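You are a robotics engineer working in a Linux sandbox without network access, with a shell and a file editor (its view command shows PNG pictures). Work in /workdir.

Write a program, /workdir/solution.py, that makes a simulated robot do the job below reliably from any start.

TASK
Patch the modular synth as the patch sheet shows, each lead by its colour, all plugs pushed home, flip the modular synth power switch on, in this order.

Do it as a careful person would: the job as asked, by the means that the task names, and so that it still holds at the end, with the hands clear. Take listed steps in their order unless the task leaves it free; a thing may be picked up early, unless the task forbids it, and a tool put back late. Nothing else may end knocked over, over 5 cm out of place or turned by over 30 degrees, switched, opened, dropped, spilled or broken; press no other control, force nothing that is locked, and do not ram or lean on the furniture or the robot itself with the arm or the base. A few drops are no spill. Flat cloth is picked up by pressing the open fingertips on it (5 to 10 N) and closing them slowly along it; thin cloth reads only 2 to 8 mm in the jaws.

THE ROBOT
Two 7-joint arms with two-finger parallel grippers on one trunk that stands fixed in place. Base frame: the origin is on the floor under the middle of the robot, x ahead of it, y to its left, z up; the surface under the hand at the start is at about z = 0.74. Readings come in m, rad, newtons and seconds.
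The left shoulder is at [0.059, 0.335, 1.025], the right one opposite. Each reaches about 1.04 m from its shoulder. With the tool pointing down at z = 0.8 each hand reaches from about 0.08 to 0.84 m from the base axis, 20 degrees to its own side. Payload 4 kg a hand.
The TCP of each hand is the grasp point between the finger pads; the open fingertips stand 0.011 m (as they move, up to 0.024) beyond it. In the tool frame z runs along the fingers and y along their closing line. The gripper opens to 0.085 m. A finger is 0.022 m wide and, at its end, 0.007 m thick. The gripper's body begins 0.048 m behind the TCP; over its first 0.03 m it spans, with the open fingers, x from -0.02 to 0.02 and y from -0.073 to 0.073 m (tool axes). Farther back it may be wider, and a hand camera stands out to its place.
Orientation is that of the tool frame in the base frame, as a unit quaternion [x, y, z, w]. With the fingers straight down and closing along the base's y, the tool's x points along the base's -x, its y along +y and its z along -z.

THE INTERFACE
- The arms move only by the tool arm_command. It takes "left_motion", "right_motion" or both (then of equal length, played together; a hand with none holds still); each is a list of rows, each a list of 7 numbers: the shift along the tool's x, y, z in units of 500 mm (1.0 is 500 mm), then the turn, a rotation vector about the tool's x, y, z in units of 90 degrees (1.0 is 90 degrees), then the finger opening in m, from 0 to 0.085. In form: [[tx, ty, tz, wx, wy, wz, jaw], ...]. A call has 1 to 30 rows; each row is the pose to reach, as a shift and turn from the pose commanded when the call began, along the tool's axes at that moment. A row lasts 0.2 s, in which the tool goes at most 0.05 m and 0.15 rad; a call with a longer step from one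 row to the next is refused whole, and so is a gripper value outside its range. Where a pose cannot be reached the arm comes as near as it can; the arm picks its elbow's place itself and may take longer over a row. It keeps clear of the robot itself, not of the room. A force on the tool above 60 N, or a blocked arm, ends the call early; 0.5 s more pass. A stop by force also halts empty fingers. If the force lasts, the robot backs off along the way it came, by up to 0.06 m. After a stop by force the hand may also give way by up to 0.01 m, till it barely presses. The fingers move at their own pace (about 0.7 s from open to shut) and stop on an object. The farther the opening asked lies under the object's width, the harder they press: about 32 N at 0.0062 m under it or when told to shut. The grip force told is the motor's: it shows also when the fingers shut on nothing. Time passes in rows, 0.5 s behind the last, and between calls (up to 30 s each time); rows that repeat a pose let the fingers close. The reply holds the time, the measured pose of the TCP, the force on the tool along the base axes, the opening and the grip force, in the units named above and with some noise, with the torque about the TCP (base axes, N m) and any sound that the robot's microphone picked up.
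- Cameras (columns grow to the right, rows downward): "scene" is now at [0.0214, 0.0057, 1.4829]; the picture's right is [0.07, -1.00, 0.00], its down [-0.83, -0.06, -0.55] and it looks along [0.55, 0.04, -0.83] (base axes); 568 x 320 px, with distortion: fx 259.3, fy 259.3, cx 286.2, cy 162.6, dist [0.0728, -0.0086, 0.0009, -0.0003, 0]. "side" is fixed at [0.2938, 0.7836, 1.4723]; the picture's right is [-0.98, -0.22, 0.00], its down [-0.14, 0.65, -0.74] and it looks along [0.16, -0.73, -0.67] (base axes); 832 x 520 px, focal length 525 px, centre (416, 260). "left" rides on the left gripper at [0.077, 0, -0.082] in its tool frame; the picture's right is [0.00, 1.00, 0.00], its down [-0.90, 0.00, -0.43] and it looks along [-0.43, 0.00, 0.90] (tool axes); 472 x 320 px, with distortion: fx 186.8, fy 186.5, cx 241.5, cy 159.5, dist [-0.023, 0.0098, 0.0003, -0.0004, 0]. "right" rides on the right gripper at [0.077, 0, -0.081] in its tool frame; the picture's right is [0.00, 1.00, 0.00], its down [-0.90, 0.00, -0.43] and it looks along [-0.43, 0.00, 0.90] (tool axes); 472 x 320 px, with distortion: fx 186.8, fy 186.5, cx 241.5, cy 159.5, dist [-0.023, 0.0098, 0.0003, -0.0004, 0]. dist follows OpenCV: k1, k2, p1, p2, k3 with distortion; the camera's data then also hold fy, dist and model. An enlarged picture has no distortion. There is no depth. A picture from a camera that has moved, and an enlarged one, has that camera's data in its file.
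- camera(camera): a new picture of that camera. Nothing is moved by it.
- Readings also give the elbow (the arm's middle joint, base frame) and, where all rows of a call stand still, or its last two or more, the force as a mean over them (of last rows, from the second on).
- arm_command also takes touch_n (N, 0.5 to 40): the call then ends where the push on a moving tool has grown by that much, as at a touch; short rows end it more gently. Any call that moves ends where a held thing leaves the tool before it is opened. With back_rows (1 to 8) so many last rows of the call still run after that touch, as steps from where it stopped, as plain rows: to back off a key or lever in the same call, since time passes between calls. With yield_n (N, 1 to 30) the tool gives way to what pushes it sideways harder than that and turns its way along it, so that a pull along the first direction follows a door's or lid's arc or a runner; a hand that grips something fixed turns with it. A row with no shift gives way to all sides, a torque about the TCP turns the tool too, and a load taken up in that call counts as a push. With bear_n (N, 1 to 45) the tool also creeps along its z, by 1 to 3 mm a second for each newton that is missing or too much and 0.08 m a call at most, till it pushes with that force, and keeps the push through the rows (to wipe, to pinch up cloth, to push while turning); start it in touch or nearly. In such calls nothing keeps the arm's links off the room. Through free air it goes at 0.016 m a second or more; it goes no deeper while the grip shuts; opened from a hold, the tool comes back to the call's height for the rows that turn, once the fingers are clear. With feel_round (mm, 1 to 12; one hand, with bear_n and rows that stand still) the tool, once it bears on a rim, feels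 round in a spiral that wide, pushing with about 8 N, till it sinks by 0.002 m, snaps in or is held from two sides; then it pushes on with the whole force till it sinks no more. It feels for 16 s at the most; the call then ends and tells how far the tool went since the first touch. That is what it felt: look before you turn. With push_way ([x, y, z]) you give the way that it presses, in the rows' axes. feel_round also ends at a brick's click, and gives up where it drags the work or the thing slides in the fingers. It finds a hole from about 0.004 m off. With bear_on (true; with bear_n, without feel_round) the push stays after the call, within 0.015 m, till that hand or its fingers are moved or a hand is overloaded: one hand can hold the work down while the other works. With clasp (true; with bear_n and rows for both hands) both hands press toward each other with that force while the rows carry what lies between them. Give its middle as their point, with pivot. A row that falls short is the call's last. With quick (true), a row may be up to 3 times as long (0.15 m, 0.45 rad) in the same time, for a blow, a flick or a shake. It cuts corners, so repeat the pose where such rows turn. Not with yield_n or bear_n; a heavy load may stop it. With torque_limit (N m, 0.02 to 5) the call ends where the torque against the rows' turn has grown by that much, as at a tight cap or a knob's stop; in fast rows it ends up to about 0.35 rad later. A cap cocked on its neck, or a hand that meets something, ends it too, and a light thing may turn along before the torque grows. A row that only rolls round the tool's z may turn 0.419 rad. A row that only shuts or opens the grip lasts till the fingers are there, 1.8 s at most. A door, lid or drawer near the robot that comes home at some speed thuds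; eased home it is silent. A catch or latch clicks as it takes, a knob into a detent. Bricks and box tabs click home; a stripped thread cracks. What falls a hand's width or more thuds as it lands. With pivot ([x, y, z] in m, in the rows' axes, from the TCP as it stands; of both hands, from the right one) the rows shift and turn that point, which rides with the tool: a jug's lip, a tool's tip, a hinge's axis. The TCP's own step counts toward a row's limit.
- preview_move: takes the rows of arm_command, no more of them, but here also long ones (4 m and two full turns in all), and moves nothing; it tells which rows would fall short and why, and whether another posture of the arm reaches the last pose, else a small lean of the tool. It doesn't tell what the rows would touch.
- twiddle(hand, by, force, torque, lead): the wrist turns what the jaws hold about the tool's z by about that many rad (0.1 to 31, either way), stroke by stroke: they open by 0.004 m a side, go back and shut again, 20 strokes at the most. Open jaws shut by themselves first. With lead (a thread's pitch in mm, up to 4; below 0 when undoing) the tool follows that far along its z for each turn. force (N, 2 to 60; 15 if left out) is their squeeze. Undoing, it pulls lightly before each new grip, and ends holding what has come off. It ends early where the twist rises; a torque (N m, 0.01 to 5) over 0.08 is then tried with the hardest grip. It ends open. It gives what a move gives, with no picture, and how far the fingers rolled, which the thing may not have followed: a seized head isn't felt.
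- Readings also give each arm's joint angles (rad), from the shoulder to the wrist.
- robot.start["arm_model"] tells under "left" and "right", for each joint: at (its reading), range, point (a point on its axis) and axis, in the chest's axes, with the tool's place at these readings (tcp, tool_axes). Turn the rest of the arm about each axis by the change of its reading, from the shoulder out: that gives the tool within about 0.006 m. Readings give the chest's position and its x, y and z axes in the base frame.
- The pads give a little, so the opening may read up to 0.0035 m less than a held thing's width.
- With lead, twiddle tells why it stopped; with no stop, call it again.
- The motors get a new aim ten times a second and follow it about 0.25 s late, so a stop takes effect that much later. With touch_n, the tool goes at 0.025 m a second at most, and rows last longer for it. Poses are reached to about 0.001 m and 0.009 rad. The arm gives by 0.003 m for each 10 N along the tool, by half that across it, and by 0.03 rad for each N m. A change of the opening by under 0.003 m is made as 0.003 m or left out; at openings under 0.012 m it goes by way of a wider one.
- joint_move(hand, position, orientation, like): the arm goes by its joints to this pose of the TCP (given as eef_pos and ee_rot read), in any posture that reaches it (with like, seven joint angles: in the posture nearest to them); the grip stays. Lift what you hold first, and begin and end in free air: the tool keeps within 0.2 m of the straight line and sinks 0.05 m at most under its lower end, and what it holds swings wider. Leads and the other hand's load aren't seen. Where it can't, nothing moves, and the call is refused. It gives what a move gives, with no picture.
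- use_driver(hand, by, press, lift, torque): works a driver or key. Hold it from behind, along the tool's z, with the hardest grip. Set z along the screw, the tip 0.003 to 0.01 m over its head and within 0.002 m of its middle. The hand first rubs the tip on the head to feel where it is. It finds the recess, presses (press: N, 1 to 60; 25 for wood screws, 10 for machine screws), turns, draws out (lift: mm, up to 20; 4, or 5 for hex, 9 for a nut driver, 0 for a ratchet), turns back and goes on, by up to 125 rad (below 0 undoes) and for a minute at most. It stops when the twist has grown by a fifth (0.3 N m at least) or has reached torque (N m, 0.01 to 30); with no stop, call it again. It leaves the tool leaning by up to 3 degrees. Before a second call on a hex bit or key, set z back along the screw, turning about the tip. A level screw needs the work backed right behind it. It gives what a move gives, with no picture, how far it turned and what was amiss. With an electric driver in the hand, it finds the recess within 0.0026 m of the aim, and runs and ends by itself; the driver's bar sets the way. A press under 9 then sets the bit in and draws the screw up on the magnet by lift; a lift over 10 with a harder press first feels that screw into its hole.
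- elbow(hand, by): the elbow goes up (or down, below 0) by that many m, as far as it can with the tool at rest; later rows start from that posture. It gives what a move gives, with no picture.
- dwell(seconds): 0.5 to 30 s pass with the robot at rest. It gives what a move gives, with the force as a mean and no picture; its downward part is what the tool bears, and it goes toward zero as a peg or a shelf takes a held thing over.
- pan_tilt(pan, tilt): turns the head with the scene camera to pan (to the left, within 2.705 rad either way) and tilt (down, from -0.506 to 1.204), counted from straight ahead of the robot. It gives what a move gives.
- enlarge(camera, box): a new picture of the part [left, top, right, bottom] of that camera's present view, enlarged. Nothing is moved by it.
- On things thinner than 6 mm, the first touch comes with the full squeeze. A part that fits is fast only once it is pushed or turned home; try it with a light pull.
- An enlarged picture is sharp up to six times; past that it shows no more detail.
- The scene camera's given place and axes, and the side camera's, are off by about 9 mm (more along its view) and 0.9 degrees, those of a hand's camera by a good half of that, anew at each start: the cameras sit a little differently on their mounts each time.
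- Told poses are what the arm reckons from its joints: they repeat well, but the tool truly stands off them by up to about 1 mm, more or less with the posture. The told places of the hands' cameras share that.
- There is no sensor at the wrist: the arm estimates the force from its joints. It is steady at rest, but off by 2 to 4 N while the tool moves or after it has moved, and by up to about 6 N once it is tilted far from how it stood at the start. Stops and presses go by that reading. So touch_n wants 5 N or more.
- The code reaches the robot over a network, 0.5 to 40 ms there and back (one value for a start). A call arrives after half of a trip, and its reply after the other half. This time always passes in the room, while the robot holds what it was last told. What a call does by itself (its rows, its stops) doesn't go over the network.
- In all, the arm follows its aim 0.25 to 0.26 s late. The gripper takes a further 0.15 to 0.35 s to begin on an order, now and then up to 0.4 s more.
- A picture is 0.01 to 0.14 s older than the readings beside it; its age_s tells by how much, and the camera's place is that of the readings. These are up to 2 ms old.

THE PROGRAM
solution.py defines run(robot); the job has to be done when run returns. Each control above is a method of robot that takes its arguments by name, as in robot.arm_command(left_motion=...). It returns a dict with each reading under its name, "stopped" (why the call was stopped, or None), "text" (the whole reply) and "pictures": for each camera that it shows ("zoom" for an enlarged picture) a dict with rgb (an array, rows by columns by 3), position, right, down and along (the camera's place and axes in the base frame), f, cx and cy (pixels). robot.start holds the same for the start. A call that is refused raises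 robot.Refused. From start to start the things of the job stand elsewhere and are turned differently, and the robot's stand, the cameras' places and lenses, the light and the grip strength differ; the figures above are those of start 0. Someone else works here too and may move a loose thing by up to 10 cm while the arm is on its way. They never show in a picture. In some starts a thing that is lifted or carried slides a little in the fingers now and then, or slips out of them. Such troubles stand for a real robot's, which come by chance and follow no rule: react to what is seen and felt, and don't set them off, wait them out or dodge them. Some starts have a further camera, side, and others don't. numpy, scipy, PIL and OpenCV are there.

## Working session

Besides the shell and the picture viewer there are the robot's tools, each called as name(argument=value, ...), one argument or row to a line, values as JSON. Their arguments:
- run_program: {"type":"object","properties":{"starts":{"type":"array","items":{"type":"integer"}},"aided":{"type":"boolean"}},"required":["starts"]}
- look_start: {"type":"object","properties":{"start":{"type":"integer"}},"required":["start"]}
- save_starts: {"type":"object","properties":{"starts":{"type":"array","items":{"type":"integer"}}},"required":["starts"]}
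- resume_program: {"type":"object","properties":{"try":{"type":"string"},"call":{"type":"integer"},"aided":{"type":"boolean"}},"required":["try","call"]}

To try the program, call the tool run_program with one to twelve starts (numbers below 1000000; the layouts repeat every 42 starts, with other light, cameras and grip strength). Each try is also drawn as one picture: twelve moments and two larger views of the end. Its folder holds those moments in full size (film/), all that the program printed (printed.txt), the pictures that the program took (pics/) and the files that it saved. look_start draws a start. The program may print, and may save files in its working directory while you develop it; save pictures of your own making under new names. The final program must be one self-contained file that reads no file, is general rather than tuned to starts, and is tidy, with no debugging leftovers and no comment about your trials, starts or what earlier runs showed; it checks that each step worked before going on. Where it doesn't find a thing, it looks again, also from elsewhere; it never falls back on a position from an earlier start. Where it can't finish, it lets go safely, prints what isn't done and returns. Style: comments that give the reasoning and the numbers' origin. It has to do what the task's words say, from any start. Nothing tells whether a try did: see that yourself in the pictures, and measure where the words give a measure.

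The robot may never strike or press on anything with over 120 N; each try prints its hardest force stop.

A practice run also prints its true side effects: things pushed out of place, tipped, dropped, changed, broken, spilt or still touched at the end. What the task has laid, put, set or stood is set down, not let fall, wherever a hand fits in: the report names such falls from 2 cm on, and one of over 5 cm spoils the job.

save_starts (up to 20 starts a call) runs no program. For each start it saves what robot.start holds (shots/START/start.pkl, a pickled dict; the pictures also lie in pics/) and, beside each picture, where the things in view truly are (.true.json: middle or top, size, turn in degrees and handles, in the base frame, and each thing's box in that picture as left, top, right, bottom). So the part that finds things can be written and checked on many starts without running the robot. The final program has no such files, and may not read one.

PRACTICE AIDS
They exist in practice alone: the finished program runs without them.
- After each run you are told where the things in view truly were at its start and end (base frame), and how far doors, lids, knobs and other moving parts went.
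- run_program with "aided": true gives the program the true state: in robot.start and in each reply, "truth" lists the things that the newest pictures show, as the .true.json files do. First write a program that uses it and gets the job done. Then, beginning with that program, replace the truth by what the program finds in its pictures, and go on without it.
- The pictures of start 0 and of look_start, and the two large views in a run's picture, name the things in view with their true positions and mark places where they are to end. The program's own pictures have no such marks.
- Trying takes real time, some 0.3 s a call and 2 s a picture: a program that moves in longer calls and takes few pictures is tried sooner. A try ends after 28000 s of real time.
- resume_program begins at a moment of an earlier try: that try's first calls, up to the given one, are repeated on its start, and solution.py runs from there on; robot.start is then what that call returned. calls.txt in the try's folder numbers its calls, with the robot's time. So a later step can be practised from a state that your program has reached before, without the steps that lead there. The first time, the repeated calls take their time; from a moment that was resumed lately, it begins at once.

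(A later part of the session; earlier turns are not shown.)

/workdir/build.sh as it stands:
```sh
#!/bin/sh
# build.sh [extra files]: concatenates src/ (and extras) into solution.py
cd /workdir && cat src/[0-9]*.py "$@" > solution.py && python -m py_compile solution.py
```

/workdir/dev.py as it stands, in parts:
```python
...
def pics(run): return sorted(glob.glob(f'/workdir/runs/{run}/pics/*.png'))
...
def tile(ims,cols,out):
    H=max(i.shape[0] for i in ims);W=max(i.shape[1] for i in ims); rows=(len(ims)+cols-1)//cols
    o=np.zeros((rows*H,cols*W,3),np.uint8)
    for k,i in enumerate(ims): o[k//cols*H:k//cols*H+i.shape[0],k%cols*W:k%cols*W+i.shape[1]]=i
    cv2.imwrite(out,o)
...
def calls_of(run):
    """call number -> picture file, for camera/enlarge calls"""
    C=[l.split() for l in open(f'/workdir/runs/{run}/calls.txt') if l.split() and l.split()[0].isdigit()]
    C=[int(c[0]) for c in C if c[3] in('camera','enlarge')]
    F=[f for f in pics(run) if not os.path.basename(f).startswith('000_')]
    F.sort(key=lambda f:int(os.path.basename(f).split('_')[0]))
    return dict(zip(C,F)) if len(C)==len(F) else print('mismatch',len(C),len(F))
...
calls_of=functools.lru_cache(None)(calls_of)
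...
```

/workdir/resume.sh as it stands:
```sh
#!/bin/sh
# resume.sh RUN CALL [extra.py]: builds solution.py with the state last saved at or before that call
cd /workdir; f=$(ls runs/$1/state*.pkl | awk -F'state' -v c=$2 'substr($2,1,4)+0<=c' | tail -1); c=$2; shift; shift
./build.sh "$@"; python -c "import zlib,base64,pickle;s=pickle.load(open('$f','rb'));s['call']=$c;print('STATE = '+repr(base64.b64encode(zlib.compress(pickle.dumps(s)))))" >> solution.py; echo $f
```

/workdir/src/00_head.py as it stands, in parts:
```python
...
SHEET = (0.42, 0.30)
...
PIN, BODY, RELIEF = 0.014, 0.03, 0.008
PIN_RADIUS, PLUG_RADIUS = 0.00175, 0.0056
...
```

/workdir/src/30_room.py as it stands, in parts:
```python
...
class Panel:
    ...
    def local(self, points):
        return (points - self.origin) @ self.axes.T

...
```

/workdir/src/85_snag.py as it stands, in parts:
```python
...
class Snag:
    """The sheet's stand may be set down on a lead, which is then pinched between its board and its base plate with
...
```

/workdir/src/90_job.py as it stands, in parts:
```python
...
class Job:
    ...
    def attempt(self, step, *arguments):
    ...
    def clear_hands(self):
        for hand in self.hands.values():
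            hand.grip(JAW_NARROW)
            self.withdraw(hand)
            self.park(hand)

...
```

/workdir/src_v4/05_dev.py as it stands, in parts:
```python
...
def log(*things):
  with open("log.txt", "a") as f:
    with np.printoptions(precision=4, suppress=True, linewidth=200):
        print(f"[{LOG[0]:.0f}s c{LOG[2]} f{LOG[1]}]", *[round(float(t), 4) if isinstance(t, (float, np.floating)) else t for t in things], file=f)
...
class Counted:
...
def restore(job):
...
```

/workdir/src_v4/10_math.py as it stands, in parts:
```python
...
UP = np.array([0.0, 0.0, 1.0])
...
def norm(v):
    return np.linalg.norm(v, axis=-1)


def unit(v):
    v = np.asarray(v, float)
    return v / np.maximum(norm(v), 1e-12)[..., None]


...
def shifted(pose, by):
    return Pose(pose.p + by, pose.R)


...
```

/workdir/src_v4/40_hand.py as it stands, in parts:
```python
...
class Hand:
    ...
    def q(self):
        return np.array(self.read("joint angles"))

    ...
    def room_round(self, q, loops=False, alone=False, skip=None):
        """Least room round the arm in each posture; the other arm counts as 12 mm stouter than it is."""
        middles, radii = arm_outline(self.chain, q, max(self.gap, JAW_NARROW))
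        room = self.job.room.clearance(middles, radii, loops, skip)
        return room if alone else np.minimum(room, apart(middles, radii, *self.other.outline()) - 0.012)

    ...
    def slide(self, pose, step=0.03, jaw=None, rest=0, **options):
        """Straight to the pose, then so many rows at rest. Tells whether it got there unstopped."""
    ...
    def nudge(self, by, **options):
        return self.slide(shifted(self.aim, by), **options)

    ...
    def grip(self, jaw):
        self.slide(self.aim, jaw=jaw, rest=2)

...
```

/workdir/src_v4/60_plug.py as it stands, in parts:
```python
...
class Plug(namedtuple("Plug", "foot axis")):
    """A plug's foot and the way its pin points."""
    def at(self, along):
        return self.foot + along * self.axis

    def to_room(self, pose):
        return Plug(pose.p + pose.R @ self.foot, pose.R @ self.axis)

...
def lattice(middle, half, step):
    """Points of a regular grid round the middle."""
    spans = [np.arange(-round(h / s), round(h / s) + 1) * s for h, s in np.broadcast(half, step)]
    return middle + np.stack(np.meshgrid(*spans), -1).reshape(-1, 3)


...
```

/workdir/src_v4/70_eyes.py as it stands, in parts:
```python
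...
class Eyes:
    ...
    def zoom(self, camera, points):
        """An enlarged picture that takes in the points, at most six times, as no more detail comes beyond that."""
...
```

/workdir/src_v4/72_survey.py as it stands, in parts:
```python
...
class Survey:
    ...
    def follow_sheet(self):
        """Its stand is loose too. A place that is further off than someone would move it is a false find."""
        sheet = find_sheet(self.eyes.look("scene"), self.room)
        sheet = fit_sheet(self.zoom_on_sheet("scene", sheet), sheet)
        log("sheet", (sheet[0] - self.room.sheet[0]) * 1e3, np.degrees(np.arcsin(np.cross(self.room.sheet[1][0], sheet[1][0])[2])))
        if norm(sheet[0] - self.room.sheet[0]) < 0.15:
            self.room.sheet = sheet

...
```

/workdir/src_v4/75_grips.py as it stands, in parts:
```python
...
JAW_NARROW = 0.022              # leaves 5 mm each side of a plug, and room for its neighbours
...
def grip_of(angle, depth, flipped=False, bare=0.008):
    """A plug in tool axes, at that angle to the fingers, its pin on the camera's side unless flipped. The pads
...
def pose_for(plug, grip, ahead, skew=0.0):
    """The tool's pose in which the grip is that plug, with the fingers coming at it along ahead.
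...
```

View /workdir/v/a.png

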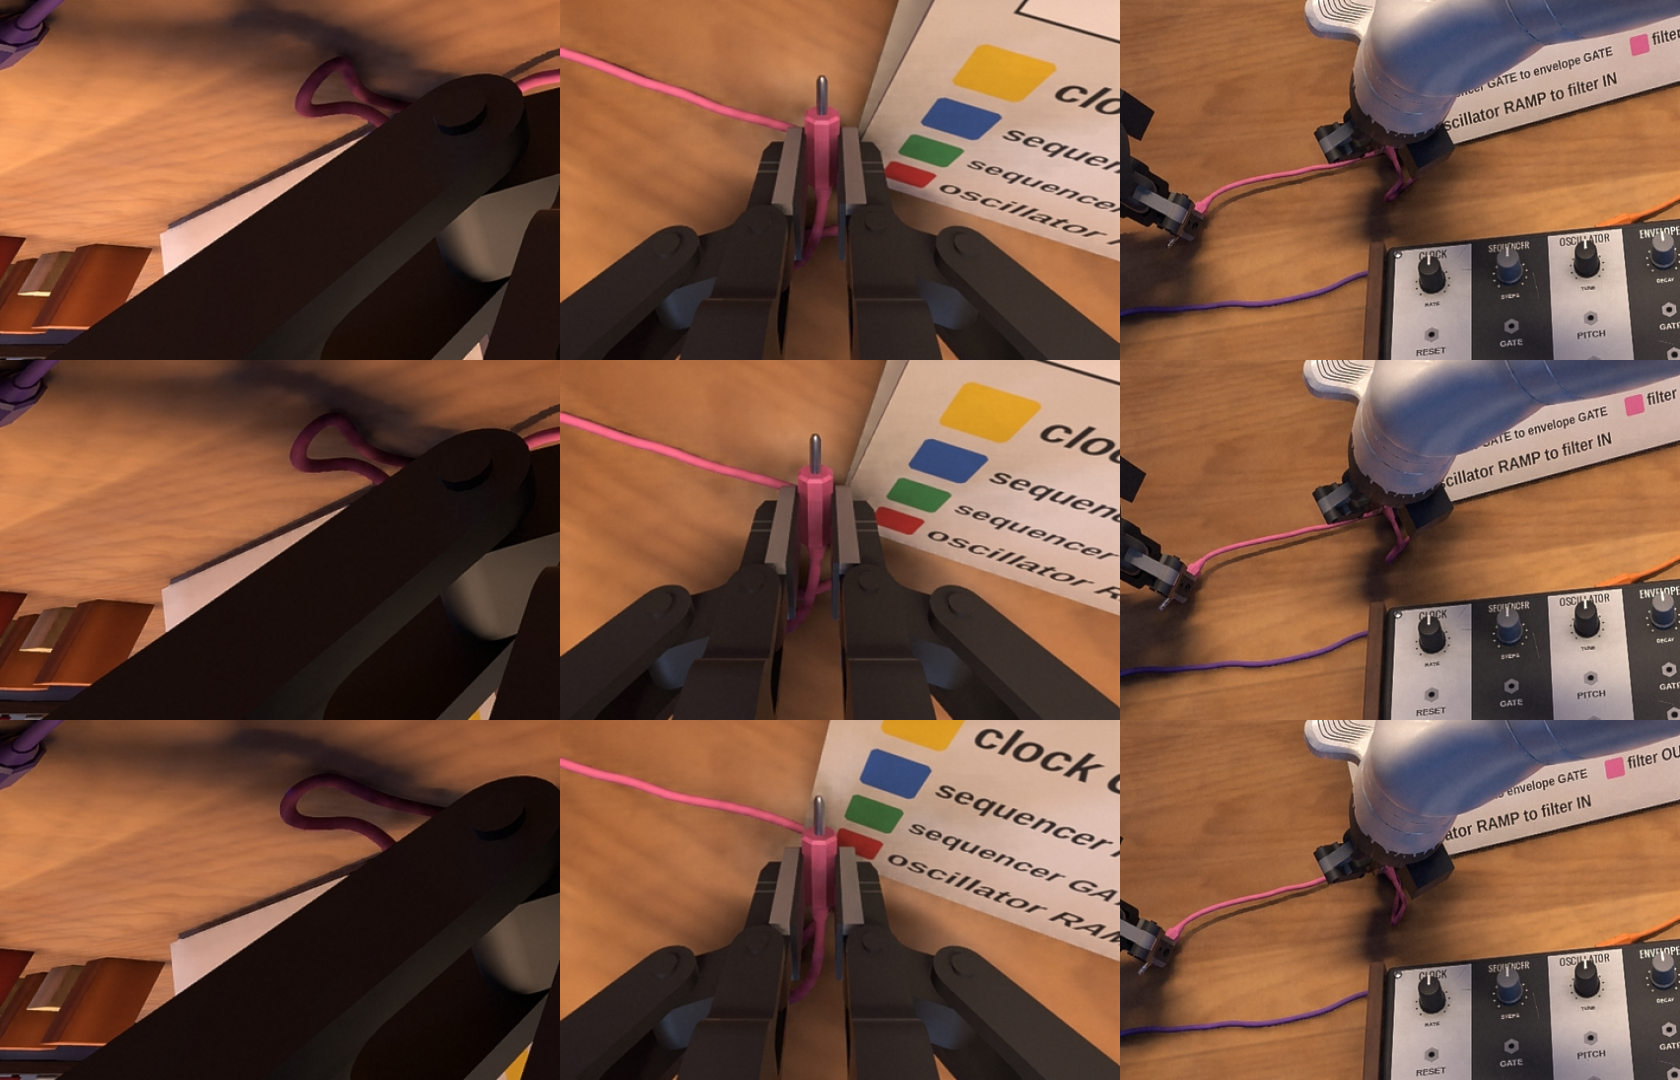

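```bash
cd /workdir && export OMP_NUM_THREADS=1
python - <<'E'
from dev import *
ims=[]
run='040_start19'; C=calls_of(run)
print([k for k in sorted(C) if 100<k<260])
for k in (103,151,241):
    ims.append(cv2.resize(cv2.imread(C[k]),(560,315),interpolation=cv2.INTER_AREA))
for run in ('039_start3','039_start38'):
    F=[f for f in pics(run) if 'zoom' in f]; print(run,len(F))
    for f in F[-6:]: ims.append(cv2.resize(cv2.imread(f),(560,315),interpolation=cv2.INTER_AREA))
tile(ims,3,'v/a.png')
E
grep -h "pull\|cross" runs/039_start3/log.txt | cut -c1-60 | awk '{printf "%s %s | ", $5,$6}'; echo; grep -h "pull\|cross" runs/039_start38/log.txt | cut -c1-60| awk '{printf "%s %s | ", $5,$6}'
```

```text
[101, 102, 103, 104, 105, 106, 110, 112, 142, 149, 150, 151, 152, 153, 154, 157, 159, 180, 185, 187, 201, 214, 236, 239, 240, 241, 242, 245, 251, 256, 257, 258]
039_start3 7
039_start38 28
['pink'] 0.0361 | 
['purple', 'pink'] | 1 0.7 | 2 2.0 | 3 2.6 | 4 6.5 | 5 12.7 | 6 14.9 | 7 19.5 | 8 23.2 | 9 24.8 | 10 21.0 | 11 26.8 | 12 29.5 | 13 28.7 | 14 4.7 | 15 9.1 | 16 16.0 | 17 22.3 | 
```

View /workdir/v/a.png

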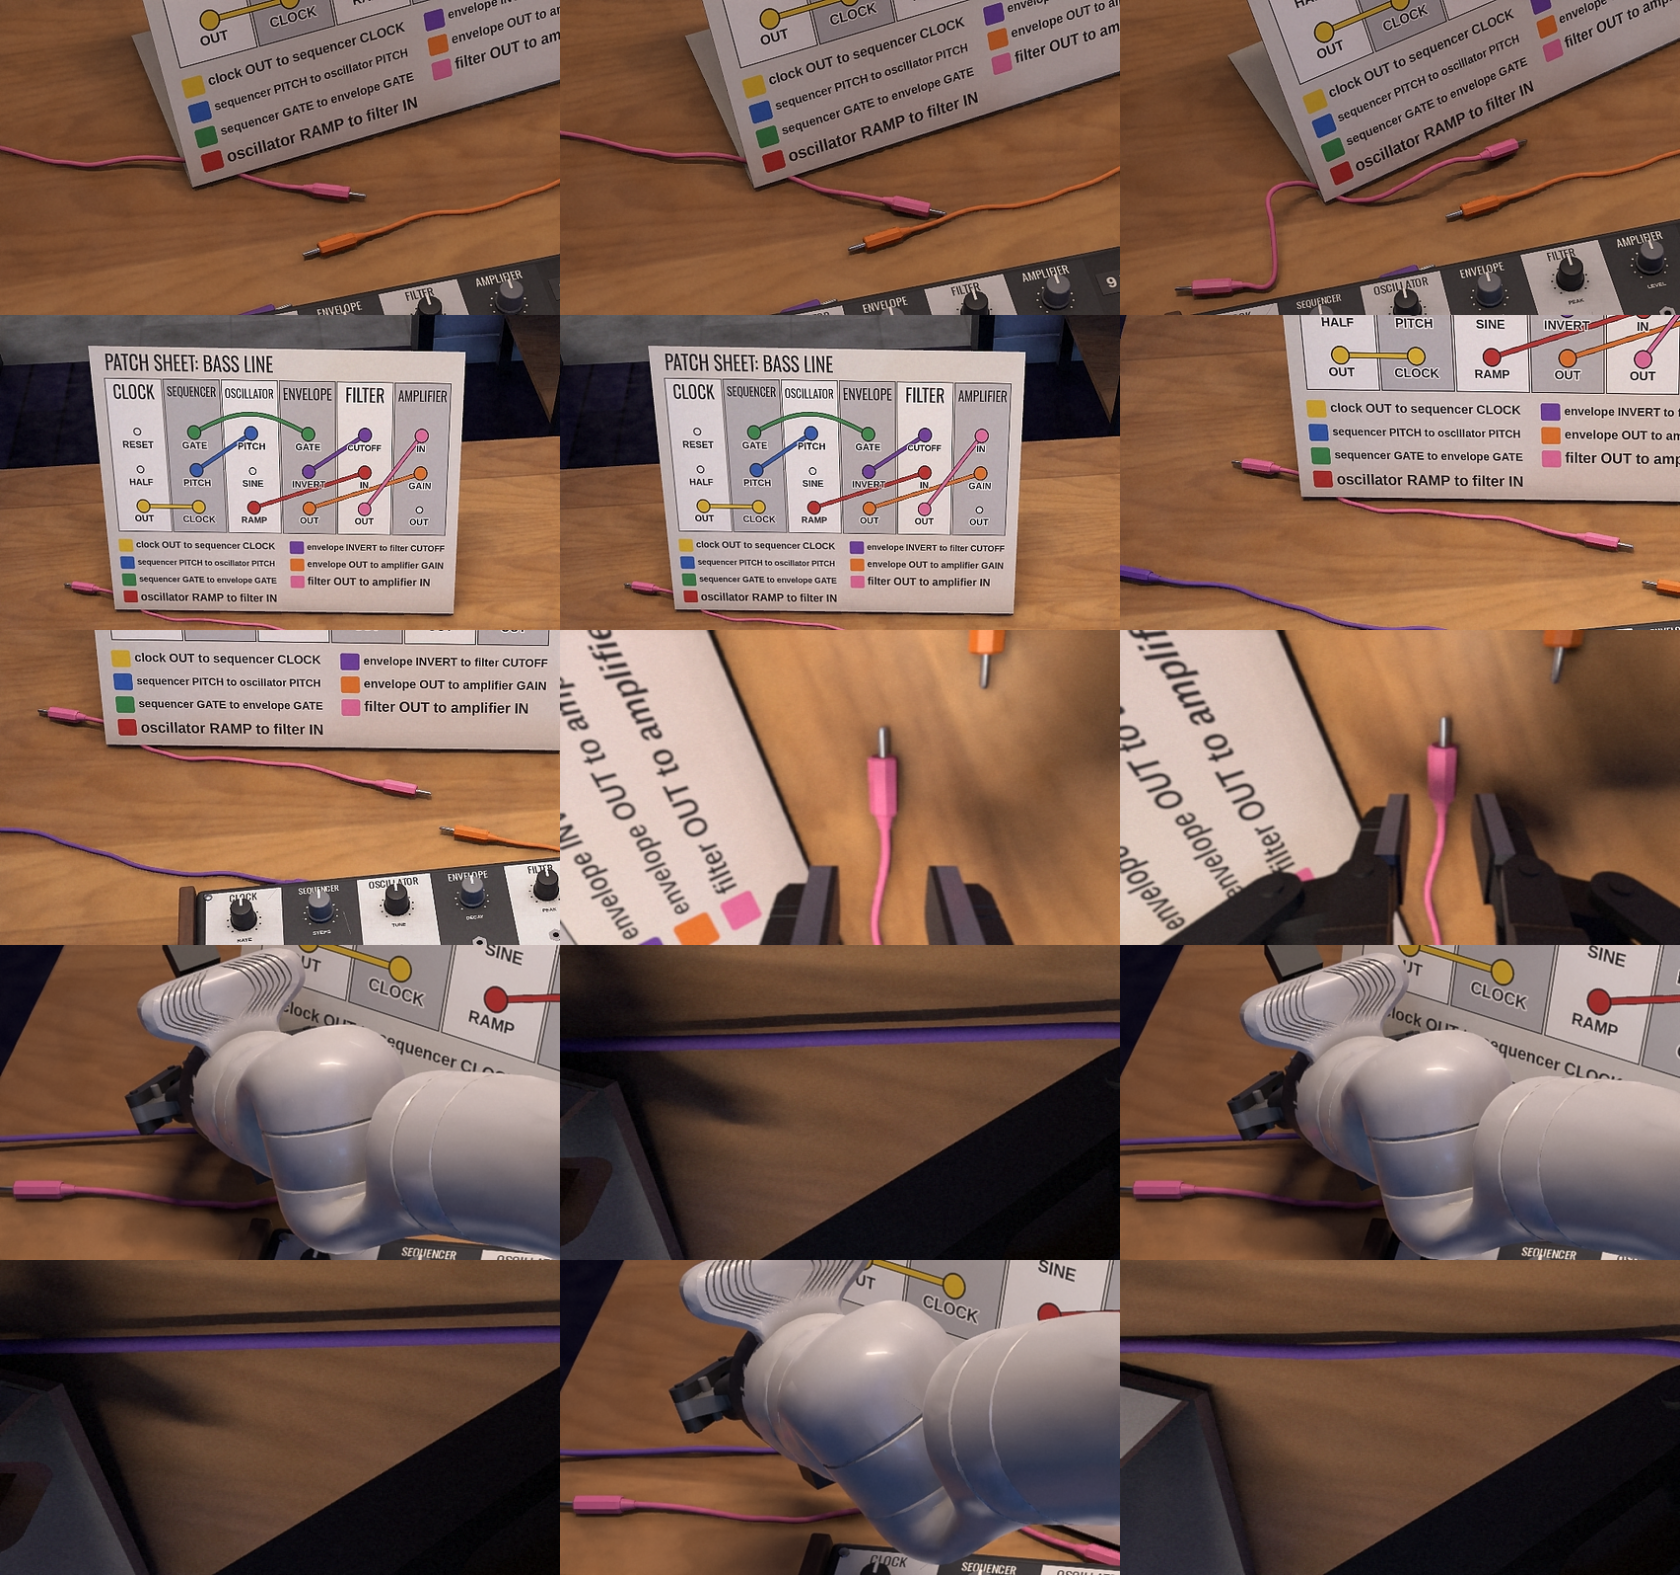

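```bash
cd /workdir && cat > x14.py <<'E'
def run(robot):
    robot = Counted(robot); job = Job(robot); restore(job)
    L, R = job.hands["left"], job.hands["right"]
    for h in (L, R): h.aim, h.jaw = h.pose, 0
    foot, axes = job.room.sheet
    out, front = -axes[0], unit(axes[2] * [1, 1, 0])
    corner = foot + SHEET[0] / 2 * out - 0.003 * UP
    X = corner - 0.04 * out
    def look():
        box = lattice(corner - 0.02 * out, (0.04, 0.04, 0.02), 0.02)
        job.eyes.zoom("left", box); job.eyes.zoom("scene", lattice(corner, (0.08, 0.12, 0.02), 0.02))
    end = R.held.to_room(R.pose).at(-BODY)
    r = norm(end - X); log("tail", r, job.room.panel.local(corner))
    for a in (25, 5, -15):
        way = np.cos(np.radians(a)) * front - np.sin(np.radians(a)) * out
        R.nudge(X + (r - 0.004) * way + 0.014 * UP - end, step=0.01); end = R.held.to_room(R.pose).at(-BODY)
        log("swung", R.force, L.force)
    look()
    way = unit(way + 0.25 * UP)
    unloaded = R.force
    for k in range(15):
        moved = R.nudge(0.012 * way, step=0.004, rest=2)
        f = (unloaded - R.force) @ way
        log("pull", k, f, R.gap, L.force, norm(R.held.to_room(R.pose).at(-BODY) - X), moved)
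        if k % 3 == 2: look()
        if f > 34 or not moved: break
    look()
E
./resume.sh 040_start19 124 x14.py; grep -n "c12[0-9]\|c11[5-9]" runs/040_start19/log.txt | cut -c1-150
```

```text
runs/040_start19/state0117_pay.pkl
15:[196s c116 f0] gap 0.0112 32.1
16:[214s c124 f0] pinch 0.0032 [0.6 1.9 2.2] [-0.1545 -0.8519 -0.5003]
17:[216s c125 f0] pull 5.1 0.0112 [-1.6 -4.3  1. ] False
18:[217s c126 f0] pull 11.4 0.0112 [-4.2 -7.5  2.1] False
19:[219s c127 f0] pull 17.2 0.0112 [-10.  -12.    1.8] False
20:[220s c128 f0] pull 19.8 0.0112 [-10.8 -15.9   2.5] False
21:[222s c129 f0] pull 24.3 0.0112 [-14.1 -19.2   4.9] False
```

resume_program(
  try="040_start19",
  call=124,
)

```text
start 19: the program ran to its end; ended at 234 s after 23 calls; force stops 0; side effects: ms pink b is still touched; ms sheet is still touched; ms is still touched; picture: runs/042_start19/film.png
truly, at the start (base frame, m): yellow patch lead middle [0.243, 0.12, 0.743]; yellow plug middle [0.25, 0.294, 0.746], turned -7.0 degrees; yellow plug middle [0.236, -0.053, 0.746], turned -7.0 degrees; blue patch lead middle [0.239, -0.316, 0.743]; blue plug middle [0.251, -0.142, 0.746], turned -8.0 degrees; blue plug middle [0.227, -0.489, 0.746], turned -8.0 degrees; green patch lead middle [0.276, 0.145, 0.743]; green plug middle [0.286, 0.319, 0.746], turned -8.0 degrees; green plug middle [0.264, -0.028, 0.746], turned -7.0 degrees; red patch lead middle [0.282, -0.307, 0.743]; red plug middle [0.282, -0.133, 0.746], turned -4.0 degrees; red plug middle [0.282, -0.481, 0.746], turned -3.0 degrees; purple patch lead middle [0.492, 0.126, 0.743]; purple plug middle [0.464, 0.297, 0.746], turned 6.0 degrees; purple plug middle [0.522, -0.046, 0.746], turned 5.0 degrees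; orange patch lead middle [0.602, -0.277, 0.743]
truly, at the end (base frame, m): yellow patch lead middle [0.243, 0.12, 0.743]; yellow plug middle [0.25, 0.294, 0.746], turned -7.0 degrees; yellow plug middle [0.236, -0.053, 0.746], turned -7.0 degrees; blue patch lead middle [0.239, -0.316, 0.743]; blue plug middle [0.251, -0.142, 0.746], turned -8.0 degrees; blue plug middle [0.227, -0.489, 0.746], turned -8.0 degrees; green patch lead middle [0.276, 0.145, 0.743]; green plug middle [0.286, 0.319, 0.746], turned -8.0 degrees; green plug middle [0.264, -0.028, 0.746], turned -7.0 degrees; red patch lead middle [0.282, -0.307, 0.743]; red plug middle [0.282, -0.133, 0.746], turned -4.0 degrees; red plug middle [0.282, -0.481, 0.746], turned -3.0 degrees; purple patch lead middle [0.492, 0.126, 0.743]; purple plug middle [0.464, 0.297, 0.746], turned 10.0 degrees; purple plug middle [0.522, -0.046, 0.746], turned 10.0 degrees; orange patch lead middle [0.602, -0.277, 0.743]
```

```bash
cd /workdir && export OMP_NUM_THREADS=1 && cut -c1-120 runs/042_start19/log.txt; python - <<'E'
from dev import *
F=[f for f in pics('042_start19') if 'zoom' in f]
print(len(F))
ims=[cv2.resize(cv2.imread(f),(560,340),interpolation=cv2.INTER_AREA) for f in F]
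tile(ims[1::2][-3:]+ims[0::2][-3:]+ims[:2],3,'v/a.png')
E
```

```text
[0s c124 f0] tail 0.0573 [-0.0237  0.2616 -0.0589]
[215s c125 f0] swung [-1.6 -1.6 -1.7] [0.8 0.9 2.3]
[216s c126 f0] swung [-0.4 -2.6 -2.6] [0.  0.8 2.4]
[217s c127 f0] swung [-1.4 -1.8 -2.1] [-0.8  1.6  2.6]
[219s c130 f0] pull 0 6.7885 0.0112 [-6.   2.8  2.6] 0.064 True
[220s c131 f0] pull 1 10.6103 0.0112 [-8.7  0.8  3.9] 0.0735 True
[222s c132 f0] pull 2 12.4428 0.0112 [-12.5   0.9   2.8] 0.0845 True
[224s c135 f0] pull 3 18.4255 0.0112 [-17.1   2.6   5.7] 0.0926 True
[226s c136 f0] pull 4 20.0921 0.0112 [-20.7  -0.1   7. ] 0.1041 True
[227s c137 f0] pull 5 19.9992 0.0112 [-21.9   1.2   7.5] 0.1147 True
[229s c140 f0] pull 6 22.5563 0.0112 [-21.4   0.8   7.2] 0.1272 True
[231s c141 f0] pull 7 22.0638 0.0112 [-22.1   0.7   7.5] 0.1388 True
[232s c142 f0] pull 8 22.2072 0.0112 [-23.4   2.2   8.5] 0.1496 True
[234s c145 f0] pull 9 35.4389 0.0112 [-23.2   1.4   8.7] 0.1546 True
10
```

View /workdir/v/a.png

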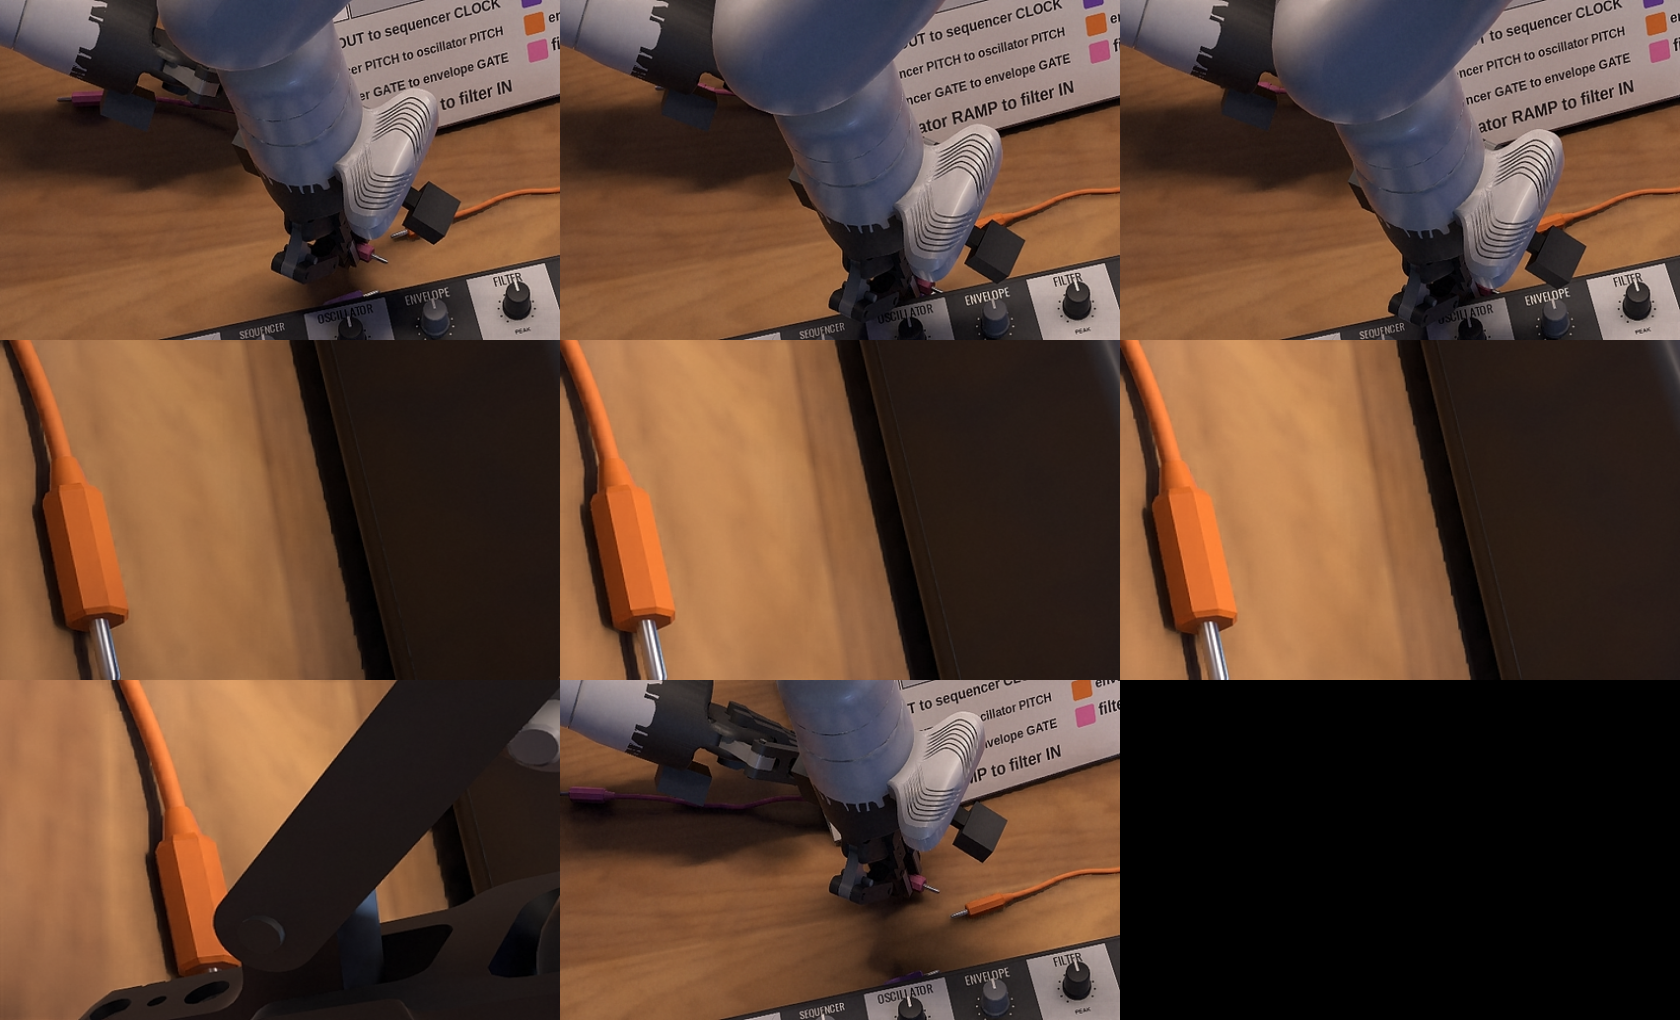

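```bash
cd /workdir && cat > x14.py <<'E'
def run(robot):
    robot = Counted(robot); job = Job(robot); restore(job)
    L, R = job.hands["left"], job.hands["right"]
    for h in (L, R): h.aim, h.jaw = h.pose, 0
    L0 = L.aim
    foot, axes = job.room.sheet
    out, front = -axes[0], unit(axes[2] * [1, 1, 0])
    corner = foot + SHEET[0] / 2 * out - 0.003 * UP
    X = corner - 0.04 * out
    def look():
        job.eyes.look("right"); job.eyes.zoom("scene", lattice(corner, (0.08, 0.12, 0.02), 0.02))
    def swing(angles):
        end = R.held.to_room(R.aim).at(-BODY); r = norm(end - X)
        for a in angles:
            way = np.cos(np.radians(a)) * front - np.sin(np.radians(a)) * out
            R.nudge(X + (r - 0.004) * way + 0.014 * UP - end, step=0.01); end = R.held.to_room(R.aim).at(-BODY)
            log("swung", a, r, R.force, L.force, R.room_round(R.q[None], skip="sheet"))
        return way
    def pull(way, n):
        unloaded = R.force
        for k in range(n):
            moved = R.nudge(0.012 * way, step=0.004, rest=2)
            f = (unloaded - R.force) @ way
            log("pull", k, f, R.gap, L.force, norm(R.held.to_room(R.pose).at(-BODY) - X), moved)
            if k % 3 == 2: look()
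            if f > 30 or not moved: break
        R.nudge(-0.0015 * max(f, 0) * way)
    pull(swing((25, 5, -15)), 6)
    pull(swing((-35, -55)), 12)
    L.grip(0.036); L.nudge(-0.1 * L0.R[:, 2])
    R.nudge(-0.006 * UP)
    R.held = None; R.grip(JAW_NARROW); R.nudge(0.08 * UP)
    job.clear_hands(); job.survey.follow_sheet(); Snag(job)
E
./resume.sh 040_start19 124 x14.py
```

```text
runs/040_start19/state0117_pay.pkl
```

resume_program(
  try="040_start19",
  call=124,
)

```text
start 19: the program crashed; ended at 241 s after 24 calls; force stops 0; side effects: ms sheet is still touched; picture: runs/043_start19/film.png
truly, at the start (base frame, m): yellow patch lead middle [0.243, 0.12, 0.743]; yellow plug middle [0.25, 0.294, 0.746], turned -7.0 degrees; yellow plug middle [0.236, -0.053, 0.746], turned -7.0 degrees; blue patch lead middle [0.239, -0.316, 0.743]; blue plug middle [0.251, -0.142, 0.746], turned -8.0 degrees; blue plug middle [0.227, -0.489, 0.746], turned -8.0 degrees; green patch lead middle [0.276, 0.145, 0.743]; green plug middle [0.286, 0.319, 0.746], turned -8.0 degrees; green plug middle [0.264, -0.028, 0.746], turned -7.0 degrees; red patch lead middle [0.282, -0.307, 0.743]; red plug middle [0.282, -0.133, 0.746], turned -4.0 degrees; red plug middle [0.282, -0.481, 0.746], turned -3.0 degrees; purple patch lead middle [0.492, 0.126, 0.743]; purple plug middle [0.464, 0.297, 0.746], turned 6.0 degrees; purple plug middle [0.522, -0.046, 0.746], turned 5.0 degrees; orange patch lead middle [0.602, -0.277, 0.743]
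truly, at the end (base frame, m): yellow patch lead middle [0.243, 0.12, 0.743]; yellow plug middle [0.25, 0.294, 0.746], turned -7.0 degrees; yellow plug middle [0.236, -0.053, 0.746], turned -7.0 degrees; blue patch lead middle [0.239, -0.316, 0.743]; blue plug middle [0.251, -0.142, 0.746], turned -8.0 degrees; blue plug middle [0.227, -0.489, 0.746], turned -8.0 degrees; green patch lead middle [0.276, 0.145, 0.743]; green plug middle [0.286, 0.319, 0.746], turned -8.0 degrees; green plug middle [0.264, -0.028, 0.746], turned -7.0 degrees; red patch lead middle [0.282, -0.307, 0.743]; red plug middle [0.282, -0.133, 0.746], turned -4.0 degrees; red plug middle [0.282, -0.481, 0.746], turned -3.0 degrees; purple patch lead middle [0.492, 0.126, 0.743]; purple plug middle [0.464, 0.297, 0.746], turned 6.0 degrees; purple plug middle [0.522, -0.046, 0.746], turned 5.0 degrees; orange patch lead middle [0.602, -0.277, 0.743]
Traceback (most recent call last):
  File "solution.py", line 2417, in run
    pull(swing((-35, -55)), 12)
    ~~~~^^^^^^^^^^^^^^^^^^^^^^^
  File "solution.py", line 2410, in pull
    moved = R.nudge(0.012 * way, step=0.004, rest=2)
  File "solution.py", line 472, in nudge
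    return self.slide(shifted(self.aim, by), **options)
           ~~~~~~~~~~^^^^^^^^^^^^^^^^^^^^^^^^^^^^^^^^^^
  File "solution.py", line 468, in slide
    self.check_hold()
    ~~~~~~~~~~~~~~~^^
  File "solution.py", line 618, in check_hold
    raise Trouble(f"the plug slipped from the {self.name} hand")
<run_path>.Trouble: the plug slipped from the right hand
```

```bash
cd /workdir && export OMP_NUM_THREADS=1 && cut -c1-120 runs/043_start19/log.txt; python - <<'E'
from dev import *
F=[f for f in pics('043_start19') if '000_' not in f]
print(F)
ims=[cv2.resize(cv2.imread(f),(560,340),interpolation=cv2.INTER_AREA) for f in F]
ims.append(cv2.resize(cv2.imread(sorted(glob.glob('runs/043_start19/film/*'))[-1]),(560,340)))
tile(ims,3,'v/a.png')
E
```

```text
[215s c125 f0] swung 25 0.0573 [-1.6 -1.6 -1.7] [0.6 1.1 2.6] [0.0281]
[216s c126 f0] swung 5 0.0573 [-0.4 -2.5 -2.5] [-0.3  0.4  2.7] [0.0291]
[217s c127 f0] swung -15 0.0573 [-0.9 -1.6 -1.5] [-0.9  0.2  2.7] [0.0169]
[219s c128 f0] pull 0 6.2937 0.0112 [-6.7  2.3  1.9] 0.0636 True
[220s c129 f0] pull 1 11.7831 0.0112 [-10.2   2.1   3.2] 0.0714 True
[222s c130 f0] pull 2 15.9682 0.0112 [-15.3   2.    4.5] 0.0804 True
[224s c133 f0] pull 3 17.6126 0.0112 [-19.2   1.6   4.9] 0.0909 True
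[226s c134 f0] pull 4 22.0749 0.0112 [-22.2  -0.5   6.2] 0.0996 True
[227s c135 f0] pull 5 24.1514 0.0112 [-24.2   0.6   6.5] 0.1102 True
[230s c139 f0] swung -35 0.0902 [-0.7 -0.2 -1.5] [-2.7 -2.  -0.9] [0.0221]
[231s c140 f0] swung -55 0.0902 [-0.1 -1.4 -1.7] [-3.7 -1.4 -0.8] [0.0039]
[232s c141 f0] pull 0 5.2719 0.0112 [-6.2  2.   0.1] 0.0934 True
[234s c142 f0] pull 1 10.348 0.0112 [-8.2  6.4  3.2] 0.0993 True
[236s c143 f0] pull 2 18.2065 0.0112 [-11.1  11.5   4.3] 0.1043 True
[238s c146 f0] pull 3 22.9104 0.0112 [-17.2  16.3   6.1] 0.1102 True
[239s c147 f0] pull 4 25.979 0.0115 [-18.4  18.9   5.8] 0.1192 True
[241s c148 f0] STOPPED stopped in row 5 (right hand): the held thing left the tool; the commanded pose is now the measur
['/workdir/runs/043_start19/pics/159_right.png', '/workdir/runs/043_start19/pics/160_zoom.png', '/workdir/runs/043_start19/pics/165_right.png', '/workdir/runs/043_start19/pics/166_zoom.png', '/workdir/runs/043_start19/pics/174_right.png', '/workdir/runs/043_start19/pics/175_zoom.png']
```

View /workdir/v/a.png

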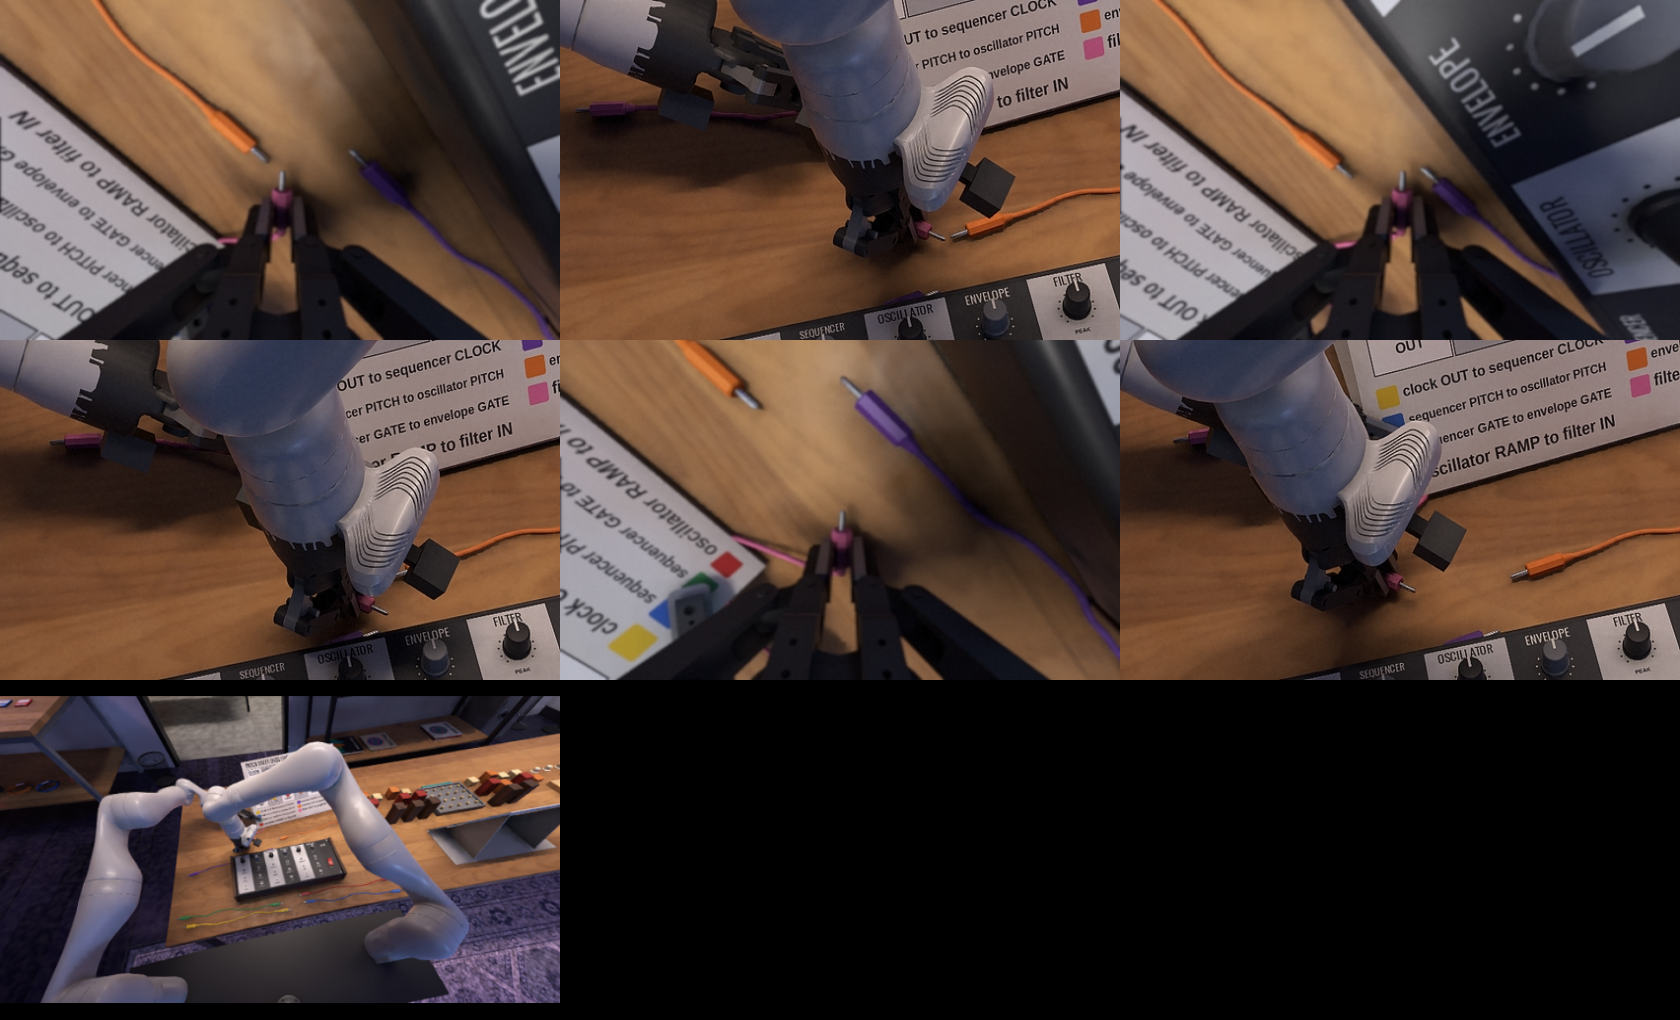

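```bash
cd /workdir
cat > x14.py <<'E'
def run(robot):
    robot = Counted(robot); job = Job(robot); restore(job)
    L, R = job.hands["left"], job.hands["right"]
    for h in (L, R): h.aim, h.jaw = h.pose, 0
    L0 = L.aim
    foot, axes = job.room.sheet
    out, front = -axes[0], unit(axes[2] * [1, 1, 0])
    corner = foot + SHEET[0] / 2 * out - 0.003 * UP
    X = corner - 0.035 * out
    def look():
        job.eyes.look("right"); job.eyes.zoom("scene", lattice(corner, (0.08, 0.12, 0.02), 0.02))
    plug = R.held.to_room(R.pose)
    log("grip", R.held, R.pose.R[:, 2], plug)
    R.nudge((job.room.table + PLUG_RADIUS - plug.foot[2]) * UP)
    plug = R.held.to_room(R.pose)
    R.held = None; R.grip(JAW_NARROW); R.nudge(0.004 * UP)
    grip = grip_of(np.radians(65), PLUG_RADIUS, bare=BODY + 0.001)
    pose = pose_for(plug, grip, -UP)
    R.slide(shifted(pose, 0.005 * UP)); R.slide(shifted(pose, -0.004 * UP), touch_n=6); R.nudge(0.001 * UP); R.grip(0); R.held = grip
    log("gap", R.gap, R.pose.p - pose.p)
    look()
    def swing(angles):
        plug = R.held.to_room(R.aim); r = norm(plug.at(-BODY) - X)
        for a in angles:
            way = np.cos(np.radians(a)) * front - np.sin(np.radians(a)) * out
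            axis = np.cos(np.radians(a + 40)) * front - np.sin(np.radians(a + 40)) * out
            R.slide(pose_for(Plug(X + (r - 0.004) * way + 0.011 * UP + BODY * axis, axis), grip, -UP), step=0.01)
            log("swung", a, r, R.force, L.force, R.room_round(R.q[None], skip="sheet"))
        return way
    def pull(way, n):
        unloaded = R.force
        for k in range(n):
            moved = R.nudge(0.012 * way, step=0.004, rest=2)
            f = (unloaded - R.force) @ way
            log("pull", k, f, R.gap, L.force, norm(R.held.to_room(R.pose).at(-BODY) - X), moved)
            if k % 4 == 3: look()
            if f > 40 or not moved: break
        R.nudge(-0.0012 * max(f, 0) * way)
    def both():
        pull(swing((25, 5, -15)), 7)
        pull(swing((-35, -55)), 17)
    job.attempt(both)
    L.grip(0.036); L.nudge(-0.1 * L0.R[:, 2])
    R.nudge(-0.004 * UP)
    R.held = None; R.grip(JAW_NARROW); R.nudge(0.08 * UP)
    job.clear_hands(); job.survey.follow_sheet(); Snag(job)
E
./resume.sh 040_start19 124 x14.py
cat > lk.py <<'E'
from dev import *
# lk.py RUN [cols] [last n]: all pictures a (resumed) run took
F=[f for f in pics(sys.argv[1]) if '000_' not in f]; cols=int(sys.argv[2]) if len(sys.argv)>2 else 4
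if len(sys.argv)>3: F=F[-int(sys.argv[3]):]
W=1680//cols
tile([cv2.resize(cv2.imread(f),(W,W*5//8),interpolation=cv2.INTER_AREA) for f in F],cols,'v/a.png'); print(len(F))
E
```

```text
runs/040_start19/state0117_pay.pkl
```

resume_program(
  try="040_start19",
  call=124,
)

```text
start 19: the program ran to its end; ended at 284 s after 51 calls; force stops 0; side effects: none; picture: runs/044_start19/film.png
truly, at the start (base frame, m): yellow patch lead middle [0.243, 0.12, 0.743]; yellow plug middle [0.25, 0.294, 0.746], turned -7.0 degrees; yellow plug middle [0.236, -0.053, 0.746], turned -7.0 degrees; blue patch lead middle [0.239, -0.316, 0.743]; blue plug middle [0.251, -0.142, 0.746], turned -8.0 degrees; blue plug middle [0.227, -0.489, 0.746], turned -8.0 degrees; green patch lead middle [0.276, 0.145, 0.743]; green plug middle [0.286, 0.319, 0.746], turned -8.0 degrees; green plug middle [0.264, -0.028, 0.746], turned -7.0 degrees; red patch lead middle [0.282, -0.307, 0.743]; red plug middle [0.282, -0.133, 0.746], turned -4.0 degrees; red plug middle [0.282, -0.481, 0.746], turned -3.0 degrees; purple patch lead middle [0.492, 0.126, 0.743]; purple plug middle [0.464, 0.297, 0.746], turned 6.0 degrees; purple plug middle [0.522, -0.046, 0.746], turned 5.0 degrees; orange patch lead middle [0.602, -0.277, 0.743]
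truly, at the end (base frame, m): yellow patch lead middle [0.243, 0.12, 0.743]; yellow plug middle [0.25, 0.294, 0.746], turned -7.0 degrees; yellow plug middle [0.236, -0.053, 0.746], turned -7.0 degrees; blue patch lead middle [0.239, -0.316, 0.743]; blue plug middle [0.251, -0.142, 0.746], turned -8.0 degrees; blue plug middle [0.227, -0.489, 0.746], turned -8.0 degrees; green patch lead middle [0.276, 0.145, 0.743]; green plug middle [0.286, 0.319, 0.746], turned -8.0 degrees; green plug middle [0.264, -0.028, 0.746], turned -7.0 degrees; red patch lead middle [0.282, -0.307, 0.743]; red plug middle [0.282, -0.133, 0.746], turned -4.0 degrees; red plug middle [0.282, -0.481, 0.746], turned -3.0 degrees; purple patch lead middle [0.49, 0.125, 0.743]; purple plug middle [0.464, 0.297, 0.746], turned 10.0 degrees; purple plug middle [0.509, -0.048, 0.746], turned 5.0 degrees; orange patch lead middle [0.595, -0.279, 0.743]
```

```bash
cd /workdir && export OMP_NUM_THREADS=1 && cut -c1-130 runs/044_start19/log.txt; python lk.py 044_start19 4
```

```text
[0s c124 f0] grip Plug(foot=array([0.019 , 0.    , 0.0199]), axis=array([1., 0., 0.])) [ 0.1685 -0.1223 -0.9781] Plug(foot=array([
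[222s c131 f0] gap 0.0029 [-0.0038 -0.0028  0.0041]
[224s c134 f0] swung 25 0.063 [ 4.6 -6.7 -0.5] [-5.1  6.8  0.8] [-0.0203]
[224s c135 f0] swung 5 0.063 [-18.3 -14.6   1.2] [15.6 11.7  1.2] [-0.0213]
[225s c136 f0] swung -15 0.063 [-13.4 -12.1   3.9] [12.7  9.   1.1] [-0.022]
[227s c137 f0] pull 0 20.4373 0.0029 [-9.5  8.1  1.2] 0.0649 True
[229s c138 f0] pull 1 24.973 0.0029 [-15.4   4.2   0.5] 0.0756 True
[230s c139 f0] pull 2 28.4933 0.0029 [-16.8   1.6   2.5] 0.085 True
[232s c140 f0] pull 3 33.9599 0.0032 [-23.8   0.7   5.2] 0.0927 True
[234s c143 f0] pull 4 34.6099 0.0029 [-25.4  -1.1   9.4] 0.1037 True
[236s c144 f0] pull 5 36.1993 0.0029 [-26.    0.9   7.1] 0.1144 True
[237s c145 f0] pull 6 42.3721 0.0032 [-31.    1.1   9. ] 0.1225 True
[239s c147 f0] swung -35 0.0786 [-13.7  -5.8   6.4] [11.3  5.1 -6.5] [-0.0226]
[245s c148 f0] swung -55 0.0786 [-29.6  -7.5   5.8] [29.8  5.4 -5.2] [-0.0239]
[247s c149 f0] pull 0 12.7041 0.0029 [ 9.8  6.9 -3.9] 0.0892 True
[249s c150 f0] pull 1 21.0712 0.0029 [ 3.9  8.  -2.8] 0.0975 True
[251s c151 f0] pull 2 23.3716 0.0029 [ 2.4  9.1 -2.8] 0.1058 True
[252s c152 f0] pull 3 27.9716 0.0029 [-3.9 14.1 -0.3] 0.1106 True
[254s c155 f0] pull 4 32.6968 0.0029 [-9.5 16.2 -0.5] 0.1162 True
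[256s c156 f0] pull 5 39.9805 0.0029 [-16.2  19.3   2.7] 0.1208 True
[257s c157 f0] pull 6 42.3016 0.0032 [-27.3  12.6   7.7] 0.1297 True
[284s c173 f0] sheet [-11.7014   2.1482   0.0012] -0.7113
[284s c174 f0] snag {'yellow': 0.0, 'green': 0.0, 'blue': 0.0, 'red': 0.0, 'purple': 0.0, 'orange': 0.0, 'pink': 0.0}
[284s c175 f0] snag {'yellow': 0.0, 'green': 0.0, 'blue': 0.0, 'red': 0.0, 'purple': 0.0, 'orange': 0.0, 'pink': 0.0}
10
```

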